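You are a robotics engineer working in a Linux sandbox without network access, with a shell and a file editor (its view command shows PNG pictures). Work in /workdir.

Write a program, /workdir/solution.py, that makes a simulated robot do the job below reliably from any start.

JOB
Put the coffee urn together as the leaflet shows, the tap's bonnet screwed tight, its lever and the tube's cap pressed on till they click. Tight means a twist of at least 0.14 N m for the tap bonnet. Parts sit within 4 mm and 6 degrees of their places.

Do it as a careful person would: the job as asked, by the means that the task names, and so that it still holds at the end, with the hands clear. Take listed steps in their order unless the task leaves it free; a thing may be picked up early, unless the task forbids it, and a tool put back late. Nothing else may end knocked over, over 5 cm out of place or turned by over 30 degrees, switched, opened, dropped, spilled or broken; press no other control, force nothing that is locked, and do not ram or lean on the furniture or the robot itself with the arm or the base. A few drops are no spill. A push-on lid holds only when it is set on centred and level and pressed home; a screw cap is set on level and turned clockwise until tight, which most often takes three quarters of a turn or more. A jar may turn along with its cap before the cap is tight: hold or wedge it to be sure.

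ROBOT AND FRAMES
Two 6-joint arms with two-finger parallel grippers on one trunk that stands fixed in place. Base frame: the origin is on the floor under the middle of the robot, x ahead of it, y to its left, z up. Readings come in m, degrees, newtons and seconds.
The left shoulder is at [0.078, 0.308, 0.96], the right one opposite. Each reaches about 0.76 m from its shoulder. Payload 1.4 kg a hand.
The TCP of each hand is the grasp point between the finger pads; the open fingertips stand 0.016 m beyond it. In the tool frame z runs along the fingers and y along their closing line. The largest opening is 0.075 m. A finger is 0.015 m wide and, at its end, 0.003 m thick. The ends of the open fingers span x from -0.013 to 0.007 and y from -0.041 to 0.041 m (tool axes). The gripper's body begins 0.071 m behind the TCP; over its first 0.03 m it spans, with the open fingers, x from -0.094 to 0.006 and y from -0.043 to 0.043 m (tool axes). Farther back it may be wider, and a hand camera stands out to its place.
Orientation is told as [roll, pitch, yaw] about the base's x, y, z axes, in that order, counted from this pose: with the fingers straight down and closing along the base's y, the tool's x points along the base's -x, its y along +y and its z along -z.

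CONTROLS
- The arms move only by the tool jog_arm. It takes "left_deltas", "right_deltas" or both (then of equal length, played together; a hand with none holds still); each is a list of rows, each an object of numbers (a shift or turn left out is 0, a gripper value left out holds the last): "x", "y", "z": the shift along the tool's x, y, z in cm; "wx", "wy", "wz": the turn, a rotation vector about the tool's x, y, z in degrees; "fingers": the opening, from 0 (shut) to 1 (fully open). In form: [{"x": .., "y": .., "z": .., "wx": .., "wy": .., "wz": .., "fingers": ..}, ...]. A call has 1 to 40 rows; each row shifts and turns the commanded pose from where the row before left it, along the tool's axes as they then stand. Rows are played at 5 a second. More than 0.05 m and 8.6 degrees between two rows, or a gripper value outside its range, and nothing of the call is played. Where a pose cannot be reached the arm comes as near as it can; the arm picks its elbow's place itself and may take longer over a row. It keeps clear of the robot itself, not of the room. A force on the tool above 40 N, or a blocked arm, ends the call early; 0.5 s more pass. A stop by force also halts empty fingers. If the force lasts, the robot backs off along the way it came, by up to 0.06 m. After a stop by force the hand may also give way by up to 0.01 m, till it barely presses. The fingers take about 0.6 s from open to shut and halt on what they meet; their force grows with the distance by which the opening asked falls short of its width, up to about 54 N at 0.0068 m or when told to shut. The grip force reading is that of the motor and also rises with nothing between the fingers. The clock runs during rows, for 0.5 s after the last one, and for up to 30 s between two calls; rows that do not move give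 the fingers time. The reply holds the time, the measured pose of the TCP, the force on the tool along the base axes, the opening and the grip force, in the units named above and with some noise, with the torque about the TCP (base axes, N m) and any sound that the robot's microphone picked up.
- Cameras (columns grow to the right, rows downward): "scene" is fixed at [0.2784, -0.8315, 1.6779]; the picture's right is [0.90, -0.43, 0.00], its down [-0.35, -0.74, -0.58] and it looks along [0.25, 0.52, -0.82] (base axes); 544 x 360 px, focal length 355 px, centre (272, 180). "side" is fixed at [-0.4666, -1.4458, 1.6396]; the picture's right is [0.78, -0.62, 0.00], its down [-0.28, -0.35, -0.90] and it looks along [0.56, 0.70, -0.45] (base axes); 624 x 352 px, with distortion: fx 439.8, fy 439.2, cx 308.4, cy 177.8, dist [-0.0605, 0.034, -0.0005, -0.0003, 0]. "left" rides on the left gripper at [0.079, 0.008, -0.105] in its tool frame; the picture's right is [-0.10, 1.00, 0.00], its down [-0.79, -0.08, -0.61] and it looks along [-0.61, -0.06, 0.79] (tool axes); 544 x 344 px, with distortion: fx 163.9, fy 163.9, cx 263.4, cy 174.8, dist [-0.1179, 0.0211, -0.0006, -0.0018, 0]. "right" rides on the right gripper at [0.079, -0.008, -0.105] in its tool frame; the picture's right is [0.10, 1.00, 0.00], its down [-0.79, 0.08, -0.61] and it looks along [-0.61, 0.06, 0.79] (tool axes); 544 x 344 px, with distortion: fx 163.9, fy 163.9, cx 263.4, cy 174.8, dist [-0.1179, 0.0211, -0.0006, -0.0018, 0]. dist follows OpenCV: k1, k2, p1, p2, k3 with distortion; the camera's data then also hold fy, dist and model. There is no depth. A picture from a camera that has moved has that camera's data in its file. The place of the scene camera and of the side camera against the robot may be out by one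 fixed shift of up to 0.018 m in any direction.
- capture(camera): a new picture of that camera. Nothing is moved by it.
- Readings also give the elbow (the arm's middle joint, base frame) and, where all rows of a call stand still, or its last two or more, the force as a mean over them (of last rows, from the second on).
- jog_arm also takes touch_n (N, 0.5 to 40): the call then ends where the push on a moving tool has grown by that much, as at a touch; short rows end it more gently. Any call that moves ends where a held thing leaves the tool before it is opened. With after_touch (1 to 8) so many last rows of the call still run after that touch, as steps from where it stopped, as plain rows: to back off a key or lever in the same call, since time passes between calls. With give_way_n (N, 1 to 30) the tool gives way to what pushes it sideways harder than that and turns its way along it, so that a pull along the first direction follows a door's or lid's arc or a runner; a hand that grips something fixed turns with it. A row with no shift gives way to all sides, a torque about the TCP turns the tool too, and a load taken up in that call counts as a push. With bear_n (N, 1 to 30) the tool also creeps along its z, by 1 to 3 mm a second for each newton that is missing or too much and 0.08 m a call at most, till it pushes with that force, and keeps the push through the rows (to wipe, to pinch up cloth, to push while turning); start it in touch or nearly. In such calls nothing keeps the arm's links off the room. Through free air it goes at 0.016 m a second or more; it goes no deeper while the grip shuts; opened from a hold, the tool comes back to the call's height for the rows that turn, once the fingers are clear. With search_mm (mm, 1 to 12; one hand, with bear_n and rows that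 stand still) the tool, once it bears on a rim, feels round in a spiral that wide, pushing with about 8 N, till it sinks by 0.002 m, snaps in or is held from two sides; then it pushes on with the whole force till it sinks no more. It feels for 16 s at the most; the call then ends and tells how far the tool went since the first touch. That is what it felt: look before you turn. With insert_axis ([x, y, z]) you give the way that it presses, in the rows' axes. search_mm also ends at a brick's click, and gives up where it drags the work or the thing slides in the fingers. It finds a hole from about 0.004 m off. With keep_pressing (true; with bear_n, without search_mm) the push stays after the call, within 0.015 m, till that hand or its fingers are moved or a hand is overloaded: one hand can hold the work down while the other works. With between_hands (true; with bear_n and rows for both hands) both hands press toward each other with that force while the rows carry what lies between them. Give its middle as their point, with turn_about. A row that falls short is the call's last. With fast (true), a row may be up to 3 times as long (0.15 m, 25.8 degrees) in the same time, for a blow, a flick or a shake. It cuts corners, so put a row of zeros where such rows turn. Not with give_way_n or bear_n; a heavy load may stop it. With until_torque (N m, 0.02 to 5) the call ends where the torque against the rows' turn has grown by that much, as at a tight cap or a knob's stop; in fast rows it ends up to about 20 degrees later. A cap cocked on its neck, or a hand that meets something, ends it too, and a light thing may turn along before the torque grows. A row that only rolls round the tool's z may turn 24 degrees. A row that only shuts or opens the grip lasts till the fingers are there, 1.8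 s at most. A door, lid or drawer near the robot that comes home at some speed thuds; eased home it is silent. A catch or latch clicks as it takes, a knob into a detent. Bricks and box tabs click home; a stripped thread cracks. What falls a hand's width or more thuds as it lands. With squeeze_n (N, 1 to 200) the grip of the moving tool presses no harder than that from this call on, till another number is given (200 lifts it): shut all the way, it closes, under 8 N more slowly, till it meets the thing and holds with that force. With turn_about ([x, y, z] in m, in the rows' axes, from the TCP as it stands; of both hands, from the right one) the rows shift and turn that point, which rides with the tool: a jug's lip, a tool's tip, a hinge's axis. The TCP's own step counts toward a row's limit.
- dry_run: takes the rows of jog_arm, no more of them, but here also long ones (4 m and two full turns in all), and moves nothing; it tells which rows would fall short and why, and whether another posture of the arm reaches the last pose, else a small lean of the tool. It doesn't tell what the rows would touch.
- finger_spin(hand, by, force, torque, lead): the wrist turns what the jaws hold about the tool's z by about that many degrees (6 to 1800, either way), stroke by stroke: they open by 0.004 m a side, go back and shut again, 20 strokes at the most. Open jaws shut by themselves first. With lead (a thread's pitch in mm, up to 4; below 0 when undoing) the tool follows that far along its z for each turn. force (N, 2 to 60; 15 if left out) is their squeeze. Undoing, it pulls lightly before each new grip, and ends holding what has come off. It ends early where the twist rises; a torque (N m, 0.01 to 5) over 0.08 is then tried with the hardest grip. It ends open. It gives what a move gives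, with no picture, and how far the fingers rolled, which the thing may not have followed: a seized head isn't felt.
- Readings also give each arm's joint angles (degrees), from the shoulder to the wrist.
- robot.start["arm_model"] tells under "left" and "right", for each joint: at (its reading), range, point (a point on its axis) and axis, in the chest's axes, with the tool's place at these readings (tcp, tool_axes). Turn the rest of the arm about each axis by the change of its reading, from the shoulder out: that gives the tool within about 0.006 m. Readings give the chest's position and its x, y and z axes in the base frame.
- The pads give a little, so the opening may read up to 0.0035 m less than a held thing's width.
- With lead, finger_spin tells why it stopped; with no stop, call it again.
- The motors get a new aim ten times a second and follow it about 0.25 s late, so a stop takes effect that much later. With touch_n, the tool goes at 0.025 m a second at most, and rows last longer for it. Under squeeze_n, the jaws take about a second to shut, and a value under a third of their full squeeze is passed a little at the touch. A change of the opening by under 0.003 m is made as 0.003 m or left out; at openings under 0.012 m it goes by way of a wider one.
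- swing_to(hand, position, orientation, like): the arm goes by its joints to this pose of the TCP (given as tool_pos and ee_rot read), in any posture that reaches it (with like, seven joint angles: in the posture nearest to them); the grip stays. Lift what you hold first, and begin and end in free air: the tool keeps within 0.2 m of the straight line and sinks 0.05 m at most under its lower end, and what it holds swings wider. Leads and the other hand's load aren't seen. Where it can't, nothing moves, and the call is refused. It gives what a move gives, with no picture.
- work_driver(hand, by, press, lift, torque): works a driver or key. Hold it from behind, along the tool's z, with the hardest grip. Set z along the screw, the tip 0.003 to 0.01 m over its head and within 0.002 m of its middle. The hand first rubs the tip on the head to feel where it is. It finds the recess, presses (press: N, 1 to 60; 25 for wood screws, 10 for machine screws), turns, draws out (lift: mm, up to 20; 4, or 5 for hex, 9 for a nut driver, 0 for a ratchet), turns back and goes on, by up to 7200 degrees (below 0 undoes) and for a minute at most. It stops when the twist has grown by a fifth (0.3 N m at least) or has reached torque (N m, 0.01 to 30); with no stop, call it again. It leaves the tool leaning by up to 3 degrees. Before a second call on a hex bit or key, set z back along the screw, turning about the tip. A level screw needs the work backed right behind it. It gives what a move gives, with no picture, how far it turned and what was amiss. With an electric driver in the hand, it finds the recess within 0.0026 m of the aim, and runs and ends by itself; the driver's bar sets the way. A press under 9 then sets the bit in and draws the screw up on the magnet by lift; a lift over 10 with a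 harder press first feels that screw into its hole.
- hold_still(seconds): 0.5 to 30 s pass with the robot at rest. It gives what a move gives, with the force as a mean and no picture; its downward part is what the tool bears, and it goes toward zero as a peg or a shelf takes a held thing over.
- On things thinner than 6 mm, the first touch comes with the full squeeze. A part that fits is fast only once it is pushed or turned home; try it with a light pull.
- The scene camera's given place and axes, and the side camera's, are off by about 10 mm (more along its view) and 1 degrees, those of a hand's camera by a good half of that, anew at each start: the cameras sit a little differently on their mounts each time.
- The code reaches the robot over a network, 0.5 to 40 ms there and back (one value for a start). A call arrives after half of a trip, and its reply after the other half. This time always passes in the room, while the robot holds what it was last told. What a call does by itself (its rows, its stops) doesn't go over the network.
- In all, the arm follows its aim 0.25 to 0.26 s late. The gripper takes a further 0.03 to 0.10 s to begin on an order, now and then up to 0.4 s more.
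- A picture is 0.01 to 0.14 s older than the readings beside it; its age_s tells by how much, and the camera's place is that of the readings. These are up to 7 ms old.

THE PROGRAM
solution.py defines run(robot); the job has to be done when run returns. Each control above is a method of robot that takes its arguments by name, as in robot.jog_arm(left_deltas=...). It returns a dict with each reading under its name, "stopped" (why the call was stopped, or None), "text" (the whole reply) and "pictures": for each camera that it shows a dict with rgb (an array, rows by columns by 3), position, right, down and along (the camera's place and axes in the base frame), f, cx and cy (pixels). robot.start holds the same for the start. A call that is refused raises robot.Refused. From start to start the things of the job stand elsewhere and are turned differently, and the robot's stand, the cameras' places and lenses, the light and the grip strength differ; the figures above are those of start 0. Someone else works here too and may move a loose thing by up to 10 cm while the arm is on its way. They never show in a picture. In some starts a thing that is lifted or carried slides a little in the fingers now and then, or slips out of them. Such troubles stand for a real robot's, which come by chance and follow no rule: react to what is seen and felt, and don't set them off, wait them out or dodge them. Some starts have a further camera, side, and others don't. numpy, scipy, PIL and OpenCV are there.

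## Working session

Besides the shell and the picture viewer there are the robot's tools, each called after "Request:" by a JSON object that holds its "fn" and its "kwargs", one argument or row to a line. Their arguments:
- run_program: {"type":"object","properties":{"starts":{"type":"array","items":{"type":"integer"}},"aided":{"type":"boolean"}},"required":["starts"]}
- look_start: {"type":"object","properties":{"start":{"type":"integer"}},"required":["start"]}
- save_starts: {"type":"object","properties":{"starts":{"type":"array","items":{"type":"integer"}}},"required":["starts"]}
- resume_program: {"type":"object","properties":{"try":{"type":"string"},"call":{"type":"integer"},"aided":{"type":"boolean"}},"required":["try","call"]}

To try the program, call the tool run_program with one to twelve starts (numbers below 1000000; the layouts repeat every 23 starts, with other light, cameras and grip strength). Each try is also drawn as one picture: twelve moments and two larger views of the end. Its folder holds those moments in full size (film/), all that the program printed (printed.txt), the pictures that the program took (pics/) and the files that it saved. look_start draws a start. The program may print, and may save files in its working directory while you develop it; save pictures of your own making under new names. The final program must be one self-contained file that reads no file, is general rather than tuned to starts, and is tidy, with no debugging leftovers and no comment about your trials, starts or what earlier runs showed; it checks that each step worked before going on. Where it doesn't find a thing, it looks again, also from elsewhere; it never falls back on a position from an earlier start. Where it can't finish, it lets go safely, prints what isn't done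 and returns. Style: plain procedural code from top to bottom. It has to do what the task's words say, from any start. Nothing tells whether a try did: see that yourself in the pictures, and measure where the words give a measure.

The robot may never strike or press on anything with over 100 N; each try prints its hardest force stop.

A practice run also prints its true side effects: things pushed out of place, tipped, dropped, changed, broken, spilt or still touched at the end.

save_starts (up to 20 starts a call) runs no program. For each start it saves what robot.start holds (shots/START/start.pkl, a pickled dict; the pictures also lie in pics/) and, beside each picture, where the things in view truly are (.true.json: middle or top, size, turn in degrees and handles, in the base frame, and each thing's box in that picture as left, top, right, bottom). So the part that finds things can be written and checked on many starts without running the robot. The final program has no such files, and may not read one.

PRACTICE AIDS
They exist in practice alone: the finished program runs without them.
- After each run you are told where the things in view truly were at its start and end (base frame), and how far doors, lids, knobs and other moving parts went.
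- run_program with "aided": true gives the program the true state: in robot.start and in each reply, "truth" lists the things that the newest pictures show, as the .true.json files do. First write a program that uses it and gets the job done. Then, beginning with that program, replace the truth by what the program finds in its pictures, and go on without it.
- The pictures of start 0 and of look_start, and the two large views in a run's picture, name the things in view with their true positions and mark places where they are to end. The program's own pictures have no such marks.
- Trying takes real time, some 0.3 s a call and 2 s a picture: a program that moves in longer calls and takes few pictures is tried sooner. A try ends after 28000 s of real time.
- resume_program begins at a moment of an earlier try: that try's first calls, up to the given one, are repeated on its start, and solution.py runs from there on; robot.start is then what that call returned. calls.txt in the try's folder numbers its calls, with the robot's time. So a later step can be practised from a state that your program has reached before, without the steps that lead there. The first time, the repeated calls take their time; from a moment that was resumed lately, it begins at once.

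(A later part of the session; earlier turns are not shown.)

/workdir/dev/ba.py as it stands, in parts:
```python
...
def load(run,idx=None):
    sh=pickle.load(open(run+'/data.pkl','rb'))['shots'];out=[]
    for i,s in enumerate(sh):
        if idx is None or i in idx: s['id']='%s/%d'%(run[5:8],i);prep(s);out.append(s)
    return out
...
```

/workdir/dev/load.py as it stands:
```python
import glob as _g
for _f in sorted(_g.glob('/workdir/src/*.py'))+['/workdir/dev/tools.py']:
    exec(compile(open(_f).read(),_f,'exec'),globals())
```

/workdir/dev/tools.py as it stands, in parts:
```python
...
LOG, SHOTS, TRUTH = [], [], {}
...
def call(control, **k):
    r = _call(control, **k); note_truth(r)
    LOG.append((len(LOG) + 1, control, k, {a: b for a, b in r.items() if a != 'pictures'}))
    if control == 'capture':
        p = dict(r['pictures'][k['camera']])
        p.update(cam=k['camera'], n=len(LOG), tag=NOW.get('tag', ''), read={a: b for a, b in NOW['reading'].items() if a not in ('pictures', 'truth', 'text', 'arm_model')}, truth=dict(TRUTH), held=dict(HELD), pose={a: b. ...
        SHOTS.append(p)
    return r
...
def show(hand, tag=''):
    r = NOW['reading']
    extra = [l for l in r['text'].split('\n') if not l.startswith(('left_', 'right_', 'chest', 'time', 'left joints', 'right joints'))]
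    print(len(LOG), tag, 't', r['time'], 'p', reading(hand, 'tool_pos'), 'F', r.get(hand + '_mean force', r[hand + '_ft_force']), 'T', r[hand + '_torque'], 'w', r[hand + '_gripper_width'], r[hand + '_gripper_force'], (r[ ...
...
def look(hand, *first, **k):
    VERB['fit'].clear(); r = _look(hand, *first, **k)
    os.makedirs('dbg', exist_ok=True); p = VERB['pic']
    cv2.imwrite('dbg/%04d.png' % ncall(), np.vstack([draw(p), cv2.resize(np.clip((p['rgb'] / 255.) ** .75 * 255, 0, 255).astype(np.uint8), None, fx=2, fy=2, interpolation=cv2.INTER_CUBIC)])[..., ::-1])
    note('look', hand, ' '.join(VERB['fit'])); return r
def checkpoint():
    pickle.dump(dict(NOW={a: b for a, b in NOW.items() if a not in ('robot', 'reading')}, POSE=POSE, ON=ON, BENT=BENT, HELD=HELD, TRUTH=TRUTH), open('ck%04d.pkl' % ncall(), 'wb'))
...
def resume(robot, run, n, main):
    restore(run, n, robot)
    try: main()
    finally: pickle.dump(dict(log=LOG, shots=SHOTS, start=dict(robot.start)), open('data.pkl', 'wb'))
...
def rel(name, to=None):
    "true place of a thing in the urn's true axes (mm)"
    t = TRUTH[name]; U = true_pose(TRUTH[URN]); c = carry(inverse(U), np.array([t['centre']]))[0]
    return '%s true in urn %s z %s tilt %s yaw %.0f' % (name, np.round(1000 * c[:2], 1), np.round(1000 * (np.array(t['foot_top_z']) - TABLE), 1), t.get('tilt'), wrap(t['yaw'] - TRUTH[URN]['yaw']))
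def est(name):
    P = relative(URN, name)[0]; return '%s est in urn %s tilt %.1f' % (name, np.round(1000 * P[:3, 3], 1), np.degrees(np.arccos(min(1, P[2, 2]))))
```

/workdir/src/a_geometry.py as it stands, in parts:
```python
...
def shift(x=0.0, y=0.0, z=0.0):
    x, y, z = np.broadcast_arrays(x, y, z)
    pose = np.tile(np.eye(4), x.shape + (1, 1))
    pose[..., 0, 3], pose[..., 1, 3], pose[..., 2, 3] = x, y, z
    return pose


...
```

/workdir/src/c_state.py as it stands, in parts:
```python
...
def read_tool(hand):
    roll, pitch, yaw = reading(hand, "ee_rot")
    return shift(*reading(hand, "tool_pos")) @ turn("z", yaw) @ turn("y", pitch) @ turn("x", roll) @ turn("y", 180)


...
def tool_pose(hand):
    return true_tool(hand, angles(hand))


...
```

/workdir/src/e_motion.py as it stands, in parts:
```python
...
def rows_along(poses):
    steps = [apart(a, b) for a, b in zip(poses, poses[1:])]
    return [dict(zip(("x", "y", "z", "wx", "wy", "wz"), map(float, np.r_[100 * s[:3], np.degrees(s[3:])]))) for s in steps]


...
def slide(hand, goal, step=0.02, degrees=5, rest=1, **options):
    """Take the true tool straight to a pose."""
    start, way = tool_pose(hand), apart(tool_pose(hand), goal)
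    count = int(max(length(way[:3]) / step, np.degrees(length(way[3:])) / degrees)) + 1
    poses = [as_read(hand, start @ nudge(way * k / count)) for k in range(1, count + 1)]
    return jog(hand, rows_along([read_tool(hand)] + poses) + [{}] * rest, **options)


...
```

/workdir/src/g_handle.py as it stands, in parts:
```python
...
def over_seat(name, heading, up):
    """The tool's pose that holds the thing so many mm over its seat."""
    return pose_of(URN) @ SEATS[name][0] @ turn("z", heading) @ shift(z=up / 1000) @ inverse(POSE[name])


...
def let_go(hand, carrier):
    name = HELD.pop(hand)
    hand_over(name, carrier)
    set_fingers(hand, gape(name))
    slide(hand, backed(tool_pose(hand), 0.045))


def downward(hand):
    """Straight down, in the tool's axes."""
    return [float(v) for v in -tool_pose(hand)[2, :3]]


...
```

View /workdir/pics/a.png

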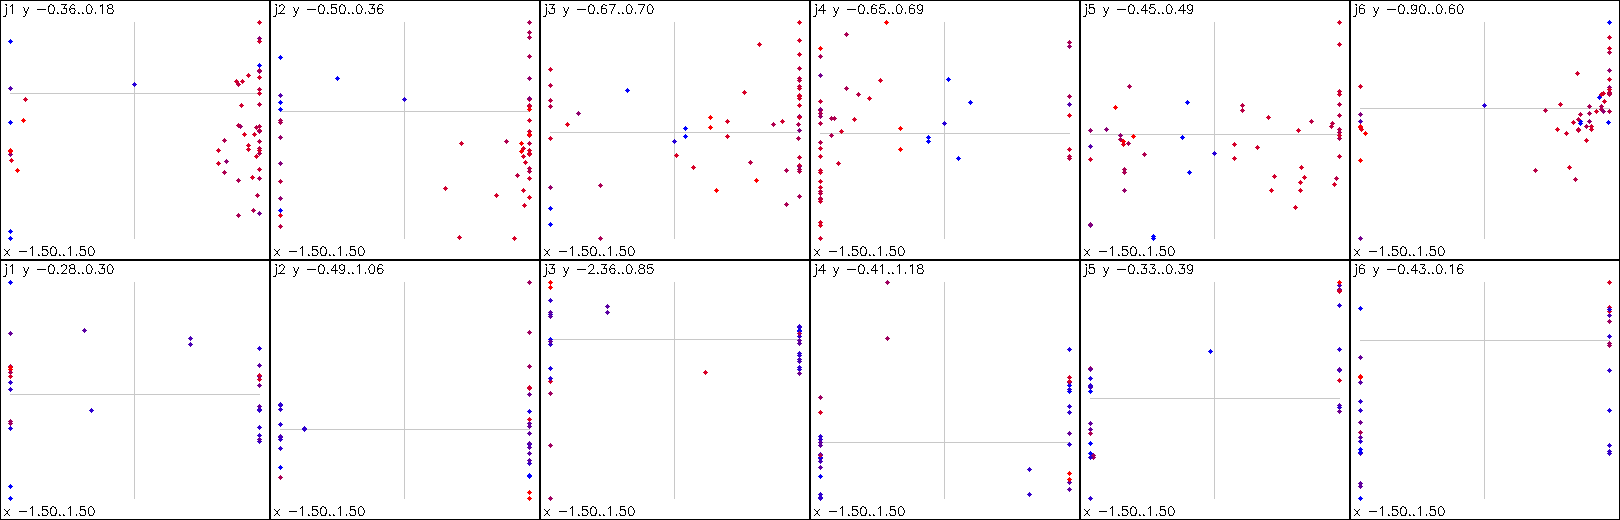

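```bash
cd /workdir; cat > solution.py <<'E'
exec(open('/workdir/dev/load.py').read())
def main():
    hand='left'
    def e(c): 
        v=read_tool(hand)[:3,3]-c[:3,3]; return '(%.1f %.1f %.1f)'%tuple(1000*v)
    call('hold_still',seconds=3); c=read_tool(hand)
    for d,n in [((0,0,.06),4),((0,0,-.02),3),((0,0,-.01),3),((0,0,-.005),2),((0,0,-.005),2),((.001,0,0),1),((.001,0,0),1),((0,.001,0),1),((0,.001,0),1),((-.05,.05,.05),5),((.05,-.05,-.05),5),((0,0,-.01),10)]:
        P=[shift(*(np.array(d)*k/n))@c for k in range(n+1)]; c=P[-1]
        jog(hand,rows_along(P)); out=[e(c)]
        for k in range(3): jog(hand,[{}]); out.append(e(c))
        call('hold_still',seconds=2); out.append(e(c))
        print(np.array(d)*1000,' '.join(out))
def run(robot): resume(robot,'012',42,main)
E
```

```text
(no output)
```

Request:
{"fn": "resume_program", "kwargs": {
  "try": "012_start18",
  "call": 42,
  "aided": true
}}

```text
start 18: the program ran to its end; ended at 156 s after 61 calls; force stops 0; side effects: none; picture: runs/020_start18/film.png
truly, at the start (base frame, m): coffee urn middle [0.599, 0.055, 0.87], turned -97.0 degrees; tap plunger middle [0.401, 0.397, 0.789], turned -92.0 degrees; tap spring middle [0.399, 0.342, 0.77], turned -92.0 degrees; sight tube middle [0.394, 0.227, 0.831], turned -92.0 degrees; pump stem middle [0.605, -0.381, 0.835], turned 54.0 degrees; coffee basket middle [0.625, -0.209, 0.775], turned 30.0 degrees; spreader plate middle [0.429, -0.224, 0.748], turned 177.0 degrees; urn lid middle [0.709, 0.364, 0.764], turned 26.0 degrees; tap bonnet middle [0.496, 0.377, 0.749], turned -167.0 degrees; tap lever middle [0.396, 0.284, 0.788], turned -92.0 degrees; tube cap middle [0.391, -0.045, 0.752], turned -22.0 degrees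; tap parts board middle [0.397, 0.312, 0.756], turned -92.0 degrees
truly, at the end (base frame, m): coffee urn middle [0.599, 0.055, 0.87], turned -97.0 degrees; tap plunger middle [0.477, 0.07, 0.845], turned -53.0 degrees; tap spring middle [0.399, 0.342, 0.77], turned -92.0 degrees; sight tube middle [0.394, 0.227, 0.831], turned -92.0 degrees; pump stem middle [0.605, -0.381, 0.835], turned 54.0 degrees; coffee basket middle [0.625, -0.209, 0.775], turned 30.0 degrees; spreader plate middle [0.429, -0.224, 0.748], turned 177.0 degrees; urn lid middle [0.709, 0.364, 0.764], turned 26.0 degrees; tap bonnet middle [0.496, 0.377, 0.749], turned -167.0 degrees; tap lever middle [0.396, 0.284, 0.788], turned -92.0 degrees; tube cap middle [0.391, -0.045, 0.752], turned -22.0 degrees; tap parts board middle [0.397, 0.312, 0.756], turned -92.0 degrees
[ 0.  0. 60.] (1.5 -0.1 -0.1) (1.6 -0.1 -0.2) (1.6 -0.1 -0.2) (1.6 -0.1 -0.2) (1.6 -0.1 -0.2)
[  0.   0. -20.] (1.2 -0.2 3.1) (1.2 -0.1 3.1) (1.2 -0.1 3.1) (1.2 -0.1 3.1) (1.2 -0.1 3.1)
[  0.   0. -10.] (1.4 -0.1 3.1) (1.4 0.0 3.2) (1.4 0.0 3.2) (1.4 0.0 3.2) (1.4 0.0 3.2)
[ 0.  0. -5.] (0.9 0.1 3.3) (0.8 0.0 3.4) (0.8 0.0 3.4) (0.8 0.0 3.4) (0.8 0.0 3.4)
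[ 0.  0. -5.] (0.4 0.5 3.7) (0.4 0.5 3.7) (0.4 0.5 3.7) (0.4 0.5 3.7) (0.4 0.5 3.7)
[1. 0. 0.] (1.0 0.2 1.9) (1.0 0.3 2.0) (1.0 0.3 2.0) (1.0 0.3 2.0) (1.0 0.3 2.0)
[1. 0. 0.] (0.0 0.3 2.0) (0.0 0.3 2.0) (0.0 0.3 2.0) (0.0 0.3 2.0) (0.1 0.3 2.0)
[0. 1. 0.] (0.6 0.2 2.1) (0.6 0.1 2.1) (0.6 0.1 2.1) (0.6 0.1 2.1) (0.6 0.1 2.1)
[0. 1. 0.] (0.6 -0.9 2.1) (0.6 -0.9 2.1) (0.6 -0.9 2.1) (0.6 -0.9 2.1) (0.6 -0.9 2.1)
[-50.  50.  50.] (0.9 0.4 1.1) (0.7 0.7 1.1) (0.7 0.7 1.1) (0.7 0.7 1.1) (0.7 0.7 1.1)
[ 50. -50. -50.] (-0.6 0.3 1.9) (-0.2 -0.3 2.0) (-0.2 -0.3 2.0) (-0.2 -0.3 2.0) (-0.2 -0.3 2.0)
[  0.   0. -10.] (1.6 0.1 1.7) (1.5 0.1 1.9) (1.5 0.1 1.9) (1.5 0.1 1.9) (1.5 0.1 1.9)
```

```bash
cd /workdir; ls runs/019* | tr '\n' ' '; cat > solution.py <<'E'
exec(open('/workdir/dev/load.py').read())
def main():
    name=LEVER; hand='left'; h=180
    GRIPS[LEVER]=(9,19.4,9,50)
    for off in ((0.003,0),(0,0.003),(-0.002,-0.002)):
        slide(hand, shift(*off)@over_seat(name,h,16)); slide(hand, shift(*off)@over_seat(name,h,2), 0.004, touch_n=5); show(hand,'down'); print(est(name),'|',rel(name))
        r=jog(hand,[{}]*2,bear_n=7,search_mm=4,insert_axis=downward(hand)); show(hand,'search'); print(est(name),'|',rel(name))
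        if off[0]>=0: slide(hand,shift(z=0.02)@tool_pose(hand)); look(hand,name,URN)
    for f in (12,16,20,24):
        r=jog(hand,[{}]*4,bear_n=f,insert_axis=downward(hand)); show(hand,'bear'); print(est(name),'|',rel(name),TRUTH[URN]['tilt'])
        if 'snap' in r['text']: break
    look(hand,name); let_go(hand,URN); look(hand,URN,name); print(est(name),'|',rel(name)); checkpoint()
def run(robot): resume(robot,'019',180,main)
E
```

```text
calls.txt ck0172.pkl ck0180.pkl ck0181.pkl ck0189.pkl data.pkl dbg film film.png notes.txt pics printed.txt solution.py 
```

Request:
{"fn": "resume_program", "kwargs": {
  "try": "019_start18",
  "call": 180,
  "aided": true
}}

```text
start 18: the program ran to its end; ended at 352 s after 21 calls; force stops 0; side effects: none; picture: runs/021_start18/film.png
truly, at the start (base frame, m): coffee urn middle [0.599, 0.055, 0.87], turned -97.0 degrees; tap plunger middle [0.401, 0.397, 0.789], turned -92.0 degrees; tap spring middle [0.399, 0.342, 0.77], turned -92.0 degrees; sight tube middle [0.394, 0.227, 0.831], turned -92.0 degrees; pump stem middle [0.605, -0.381, 0.835], turned 54.0 degrees; coffee basket middle [0.625, -0.209, 0.775], turned 30.0 degrees; spreader plate middle [0.429, -0.224, 0.748], turned 177.0 degrees; urn lid middle [0.709, 0.364, 0.764], turned 26.0 degrees; tap bonnet middle [0.496, 0.377, 0.749], turned -167.0 degrees; tap lever middle [0.396, 0.284, 0.788], turned -92.0 degrees; tube cap middle [0.391, -0.045, 0.752], turned -22.0 degrees; tap parts board middle [0.397, 0.312, 0.756], turned -92.0 degrees
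truly, at the end (base frame, m): coffee urn middle [0.593, 0.056, 0.87], turned -98.0 degrees; sight tube middle [0.398, 0.227, 0.831], turned -92.0 degrees; pump stem middle [0.605, -0.381, 0.835], turned 54.0 degrees; coffee basket middle [0.625, -0.209, 0.775], turned 30.0 degrees; spreader plate middle [0.429, -0.224, 0.748], turned 177.0 degrees; urn lid middle [0.709, 0.364, 0.764], turned 26.0 degrees; tap bonnet middle [0.472, 0.073, 0.851], turned 101.0 degrees; tap lever middle [0.473, 0.073, 0.887], turned -97.0 degrees; tube cap middle [0.391, -0.045, 0.752], turned -22.0 degrees; tap parts board middle [0.4, 0.312, 0.756], turned -92.0 degrees
 1.1 133.5] tilt 0.5 | tap lever true in urn [159.6   1.4] z [133. 186.] tilt 1 yaw 1
3 search t 308.5 p [0.4741 0.0669 0.8895] F [-1.22, 0.23, 7.78] T [0.05, 0.04, 0.01] w 0.02 44.2  ['the left tool went since the first touch: [-0.0004, -0.0005, -0.0001]']
tap lever est in urn [159.9   2.1 131.1] tilt 4.9 | tap lever true in urn [160.4   2.5] z [132. 186.] tilt 6 yaw 1
7 down t 312.3 p [0.4711 0.0718 0.8825] F [-0.2, 0.2, 0.8] T [-0.04, 0.0, -0.01] w 0.02 43.8  []
tap lever est in urn [165.1  -3.3 123.4] tilt 0.3 | tap lever true in urn [163.9  -1.1] z [123. 176.] tilt 1 yaw 1
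8 search t 323.4 p [0.472  0.0715 0.8803] F [-3.98, 0.08, 8.27] T [0.01, 0.13, -0.04] w 0.02 44.3 stopped in row 2 (left hand): it sank and bears again, or is ['the left tool went since the first touch: [-0.0002, 0.0007, -0.0007]', 'heard: snap']
tap lever est in urn [164.6  -2.4 121.2] tilt 2.3 | tap lever true in urn [162.9  -1.3] z [121. 173.] tilt 1 yaw 0
12 down t 326.6 p [0.466  0.0693 0.8907] F [3.8, -0.9, -9.5] T [-0.06, 0.0, -0.01] w 0.02 43.8 stopped in row 1 (left hand): the force on the tool changed  []
tap lever est in urn [169.7  -1.  130.2] tilt 1.2 | tap lever true in urn [165.9   1.3] z [130. 182.] tilt 1 yaw 2
13 search t 344.1 p [0.4633 0.076  0.8785] F [-3.48, 0.57, 7.63] T [0.02, 0.14, -0.04] w 0.02 44.2  ['the left tool went since the first touch: [-0.002, 0.0031, -0.0003]']
tap lever est in urn [172.2  -5.9 118.7] tilt 3.1 | tap lever true in urn [166.3  -1.7] z [120. 174.] tilt 4 yaw 1
14 bear t 345.4 p [0.4634 0.0763 0.8777] F [-4.3, -0.12, 13.46] T [0.07, 0.28, -0.05] w 0.02 44.0  []
tap lever est in urn [172.1  -6.2 117.9] tilt 3.1 | tap lever true in urn [166.3  -1.7] z [120. 174.] tilt 4 yaw 1 0
15 bear t 346.7 p [0.4637 0.0764 0.8773] F [-5.69, 0.15, 16.23] T [0.08, 0.21, -0.04] w 0.02 44.2  []
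tap lever est in urn [171.8  -6.4 117.5] tilt 3.2 | tap lever true in urn [165.3  -1.8] z [120. 174.] tilt 3 yaw 1 0
16 bear t 348.1 p [0.4642 0.0764 0.8765] F [-7.42, 0.75, 19.69] T [0.11, 0.31, -0.04] w 0.02 43.9  []
tap lever est in urn [171.2  -6.5 116.7] tilt 3.4 | tap lever true in urn [165.3  -1.8] z [120. 174.] tilt 3 yaw 1 0
17 bear t 349.4 p [0.4642 0.0764 0.8746] F [-10.24, 1.43, 23.61] T [0.15, 0.26, -0.03] w 0.02 44.2  []
tap lever est in urn [171.2  -6.5 114.8] tilt 3.4 | tap lever true in urn [164.3  -2. ] z [120. 173.] tilt 2 yaw 1 0
tap lever est in urn [170.4  -6.3 115.3] tilt 3.5 | tap lever true in urn [163.   -0.1] z [121. 173.] tilt 0 yaw 1
```

```bash
cd /workdir; ls; ls src dev runs; wc -l src/*.py dev/*.py; cat src/a_geometry.py src/b_shapes.py
```

```text
dev
k0.py
pics
runs
shots
solution.py
src
start0
tab.py
dev:
__pycache__
ba.py
cam.py
dbg.py
dv.py
em.py
fing.py
intr.py
kin.py
lay.py
load.py
load0.py
mont.py
nomodel.py
plot.py
sba.pkl
sba.py
sba2.py
shapes.py
sv.py
t1.py
t2.py
tools.py
vis.py
zoom.py

runs:
003_start15
004_start0
005_start21
006_start21
007_start10
008_start21
008_start5
009_start21
010_start12
010_start13
010_start15
010_start19
010_start22
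010_start4
011_start18
012_start18
013_start18
014_start18
015_start18
016_start18
017_start18
018_start18
019_start18
020_start18
021_start18

src:
a_geometry.py
b_shapes.py
c_state.py
d_vision.py
d_vision2.py
e_motion.py
f_survey.py
g_handle.py
   142 src/a_geometry.py
    51 src/b_shapes.py
   202 src/c_state.py
   240 src/d_vision.py
    78 src/d_vision2.py
   190 src/e_motion.py
   108 src/f_survey.py
   192 src/g_handle.py
    65 dev/ba.py
    25 dev/cam.py
    12 dev/dbg.py
    83 dev/dv.py
    43 dev/em.py
    14 dev/fing.py
    25 dev/intr.py
    68 dev/kin.py
    27 dev/lay.py
     3 dev/load.py
     2 dev/load0.py
    17 dev/mont.py
     4 dev/nomodel.py
     9 dev/plot.py
    46 dev/sba.py
    12 dev/sba2.py
    33 dev/shapes.py
     9 dev/sv.py
    12 dev/t1.py
     6 dev/t2.py
   113 dev/tools.py
   114 dev/vis.py
    28 dev/zoom.py
  1973 total
"""Put the coffee urn together as the leaflet shows.

Poses are 4 x 4 matrices in the base frame (m), angles are in degrees, and the shapes of the things are given in mm.
"""
import cv2
import numpy as np
from scipy.ndimage import maximum_filter
from scipy.spatial.transform import Rotation

TABLE = 0.74
SIDE = {"left": 1, "right": -1}
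OTHER = {"left": "right", "right": "left"}
UP = np.array([0.0, 0.0, 1.0])
OPEN = 0.075
RANDOM = np.random.default_rng(1)


# ---------------------------------------------------------------- poses

def shift(x=0.0, y=0.0, z=0.0):
    x, y, z = np.broadcast_arrays(x, y, z)
    pose = np.tile(np.eye(4), x.shape + (1, 1))
    pose[..., 0, 3], pose[..., 1, 3], pose[..., 2, 3] = x, y, z
    return pose


def turn(axis, degrees):
    angle = np.radians(degrees)
    i, j = {"x": (1, 2), "y": (2, 0), "z": (0, 1)}[axis]
    pose = np.tile(np.eye(4), np.shape(angle) + (1, 1))
    pose[..., i, i] = pose[..., j, j] = np.cos(angle)
    pose[..., j, i], pose[..., i, j] = np.sin(angle), -np.sin(angle)
    return pose


def nudge(six):
    """The pose made of a shift (m) and a rotation vector (radians)."""
    pose = shift(six[..., 0], six[..., 1], six[..., 2])
    pose[..., :3, :3] = Rotation.from_rotvec(six[..., 3:]).as_matrix()
    return pose


def apart(a, b):
    """The shift and the rotation vector, in the axes of a, that lead from a to b."""
    step = inverse(a) @ b
    return np.concatenate([step[..., :3, 3], Rotation.from_matrix(step[..., :3, :3]).as_rotvec()], -1)


def inverse(pose):
    back = np.tile(np.eye(4), pose.shape[:-2] + (1, 1))
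    back[..., :3, :3] = np.swapaxes(pose[..., :3, :3], -1, -2)
    back[..., :3, 3:] = -back[..., :3, :3] @ pose[..., :3, 3:]
    return back


def carry(pose, points):
    return points @ np.swapaxes(pose[..., :3, :3], -1, -2) + pose[..., None, :3, 3]


def length(v):
    return np.linalg.norm(v, axis=-1)


def unit(v):
    return v / (length(v)[..., None] + 1e-12)


def bearing(v):
    return np.degrees(np.arctan2(v[..., 1], v[..., 0]))


def wrap(degrees):
    return (degrees + 180) % 360 - 180


def standing(x, y, yaw=0.0, z=TABLE):
    return shift(x, y, z) @ turn("z", yaw)


def pointing(heading, pitch=0.0, roll=0.0):
    """Tool axes: the camera looks toward the heading, and the fingers lean that way from straight down by the pitch."""
    return turn("z", heading) @ turn("y", 180 - np.asarray(pitch)) @ turn("z", roll)


# ---------------------------------------------------------------- arms

LOW = np.array([-148.0, -88.0, 22.0, -88.0, 2.0, -118.0])
HIGH = np.array([173.0, 118.0, 175.0, 88.0, 178.0, 118.0])
UPPER_ARM, FOREARM, WRIST = 0.264, (0.245, 0.06), 0.074
WRIST_TO_TOOL = turn("y", 180) @ shift(0.044, 0, 0.1663)


def shoulder(hand):
    return np.array([0.06, 0.3 * SIDE[hand], 0.96])


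def links(hand, q):
    """The poses of upper arm, forearm, wrist and tool for joint angles q (one set or many)."""
    s, q = SIDE[hand], np.moveaxis(np.asarray(q, float), -1, 0)
    upper = shift(*shoulder(hand)) @ turn("z", -s * q[0]) @ shift(0.02) @ turn("y", q[1])
    fore = upper @ shift(z=UPPER_ARM) @ turn("y", q[2] - 90)
    wrist = fore @ shift(FOREARM[0], 0, FOREARM[1]) @ turn("y", q[3] - 90) @ shift(z=-WRIST)
    return upper, fore, wrist, wrist @ turn("x", s * (q[4] - 90)) @ turn("z", s * q[5]) @ WRIST_TO_TOOL


def joints_for(hand, tool):
    """The joint angles at which the tool reads this pose (one or many); nan where it is too far."""
    s, flange = SIDE[hand], tool @ inverse(WRIST_TO_TOOL)
    centre = flange[..., :3, 3] - shoulder(hand)
    m = turn("z", -bearing(centre)) @ flange
    pitch = np.arctan2(m[..., 0, 2], m[..., 2, 2])
    out, up = length(centre[..., :2]) - 0.02 + WRIST * np.sin(pitch), centre[..., 2] + WRIST * np.cos(pitch)
    fore = np.hypot(*FOREARM)
    cosine = (out ** 2 + up ** 2 - UPPER_ARM ** 2 - fore ** 2) / (2 * UPPER_ARM * fore)
    bend = np.arccos(np.where(np.abs(cosine) <= 1, cosine, np.nan))
    lift = np.arctan2(out, up) - np.arctan2(fore * np.sin(bend), UPPER_ARM + fore * np.cos(bend))
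    elbow = bend + np.arctan2(FOREARM[1], FOREARM[0])
    return np.degrees(np.stack([-s * np.radians(bearing(centre)), lift, elbow, pitch + np.pi - lift - elbow,
                                np.pi / 2 - s * np.arcsin(np.clip(m[..., 1, 2], -1, 1)),
                                s * np.arctan2(m[..., 1, 0], m[..., 1, 1])], -1))


def slack(q):
    """Degrees left to the nearest joint limit."""
    return np.nan_to_num(np.minimum(q - LOW, HIGH - q).min(-1), nan=-99.0)


def hand_balls(width):
    """Balls (x, y, z, radius in the tool's axes) that make up the fingers, the gripper and the camera."""
    balls = [(79, 0, -108, 25), (45, 0, -124, 11), (20, 0, -124, 11), (-44, 0, -118, 32), (-44, 0, -148, 32)]
    balls += [(x, y, -84, 17) for x in (-78, -55, -32, -10) for y in (-28, 0, 28)] + [(-4, y, -68, 10) for y in (-36, -18, 0, 18, 36)]
    for z in (14.5, 8, 1, -7, -17, -29, -42, -55):
        half = 1.5 + 0.15 * (14.5 - z)
        back, front = np.interp(z, [-60, -4, 16], [-65, -13, -5]), np.interp(z, [-4, 16], [7, 4])
        balls += [(x, s * (500 * width + half), z, half) for x in np.linspace(back + half, front - half, 3) for s in (-1, 1)]
    return np.array(balls) / 1000


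ARM_BALLS = [np.array(b) / 1000 for b in (
    [(0, 0, z, 48) for z in (0, 66, 132, 198, 264)],
    [(x, 0, 60, 40) for x in (45, 95, 145, 195, 245)],
    [(0, 0, 0, 36), (30, 0, 0, 36), (62, 0, 0, 35), (45, 0, 45, 35)])]


# ---------------------------------------------------------------- the things

# How the inside of an edge looks against its outside: weights on the step in red, green and blue going outward.
DARK, PALE, GREY, RED, BLUE, ANY = range(6)
CUES = np.array([[1 / 3, 1 / 3, 1 / 3], [-0.7, 0, 0], [-0.8, 1.3, -0.5], [-0.8, 0.8, 0], [0, 1.5, -1.5], [0, 0, 0]], np.float32)


def tube(radius, z0, z1, bore=0.0, at=np.eye(4), **edges):
    """A round solid. Its edges that show: sides, top and bottom (against the background), lip (all the top), collar, hole."""
    return dict(at=at @ shift(z=(z0 + z1) / 2000), size=np.array([radius, radius, (z1 - z0) / 2, radius, bore or -999]) / 1000, edges=edges)


def block(half_x, half_y, z0, z1, at=np.eye(4), **edges):
    """A square solid. Its edges that show: sides and top (against the background), lip (all the top)."""
    return dict(at=at @ shift(z=(z0 + z1) / 2000), size=np.array([half_x, half_y, (z1 - z0) / 2, 9999, -999]) / 1000, edges=edges)


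def all_round(cue):
    return dict(sides=cue, top=cue, bottom=cue)


URN, BOARD, PLUNGER, SPRING, BONNET, LEVER = "coffee urn", "tap parts board", "tap plunger", "tap spring", "tap bonnet", "tap lever"
GLASS, CAP, STEM, BASKET, SPREADER, LID = "sight tube", "tube cap", "pump stem", "coffee basket", "spreader plate", "urn lid"
LEAFLET = "leaflet"
TAP, GAUGE = shift(0.165), shift(0.0705, 0.1)
ALONG_X, ALONG_Y = turn("y", 90), turn("x", -90)
URN_BODY = [tube(91.7, 257, 260.8, 86, lip=ANY), tube(88, 53, 257, 86), tube(93.4, 0, 53, sides=DARK, bottom=DARK, collar=DARK)]
SHAPES = {
    URN: URN_BODY + [tube(15.3, 73, 114, 11, at=TAP, sides=DARK, top=DARK), tube(6.5, 46.4, 66, at=TAP, sides=DARK, bottom=DARK),
                     tube(11, 66, 76, at=TAP), tube(8, 86, 152, at=shift(z=0.085) @ ALONG_X),
                     tube(11, 222, 247, 7, at=GAUGE), tube(11, 70, 97, 7, at=GAUGE)]
    + [tube(5.3, -27, 27, at=shift(0, s * 0.123, 0.215) @ ALONG_X, sides=DARK) for s in (-1, 1)]
    + [tube(5.3, -18, 18, at=shift(x, s * 0.103, 0.215) @ ALONG_Y, sides=DARK) for s in (-1, 1) for x in (-0.031, 0.031)],
    BOARD: [block(110, 25, 0, 22.2, lip=PALE)],
    PLUNGER: [tube(10, 5, 18.7, sides=RED, top=RED), tube(8, 0, 5, bottom=RED), tube(4.6, 18.7, 53.5, sides=ANY, top=ANY)],
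    SPRING: [tube(7.8, 0, 16, 5.5, **all_round(DARK))],
    LEVER: [tube(9.7, 0, 15.4, sides=RED, bottom=RED), block(4.3, 7.9, 15.4, 28, sides=RED), block(4.3, 9.1, 28, 40, sides=RED),
            block(4.3, 10.4, 40, 52, sides=RED, top=RED)],
    GLASS: [tube(6, 0, 175, sides=BLUE, top=BLUE)],
    BONNET: [tube(20.9, 0, 17.8, **all_round(DARK))],
    CAP: [tube(14.6, 0, 24, **all_round(DARK))],
    STEM: [tube(27.4, 0, 10.2, lip=PALE), tube(4.9, 10.2, 190, sides=ANY, top=ANY), tube(13, 110, 112.6, lip=ANY)],
    BASKET: [tube(70.6, 30, 62.7, 66, lip=GREY), tube(67, 0, 30, 62), tube(62, 0, 3), tube(8, 3, 70.5, 5.2, hole=DARK)],
    SPREADER: [tube(71.6, 0, 3.8, lip=PALE), tube(14, 3.8, 16, 9.2, hole=DARK)],
    LID: [tube(94.3, 0, 11.6, lip=GREY), tube(60, 11.6, 20), tube(30, 20, 25), tube(9, 25, 33.4), tube(16.9, 33.4, 48, **all_round(DARK))],
    LEAFLET: [block(210, 149, -3, 0, at=shift(z=0.002) @ turn("x", 62) @ shift(0, 0.149), lip=PALE), block(210, 25, 0, 250, at=shift(0, 0.17))],
}
ON_BOARD = {PLUNGER: shift(-0.085, 0, 0.022), SPRING: shift(-0.03, 0, 0.022), LEVER: standing(0.028, 0, 90, 0.022), GLASS: shift(0.085, 0, 0.004)}
SURROUNDINGS = [block(3000, 3000, -500, 0, at=shift(z=TABLE)), block(170, 400, -500, 0, at=shift(0, 0, 0.91))]
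```

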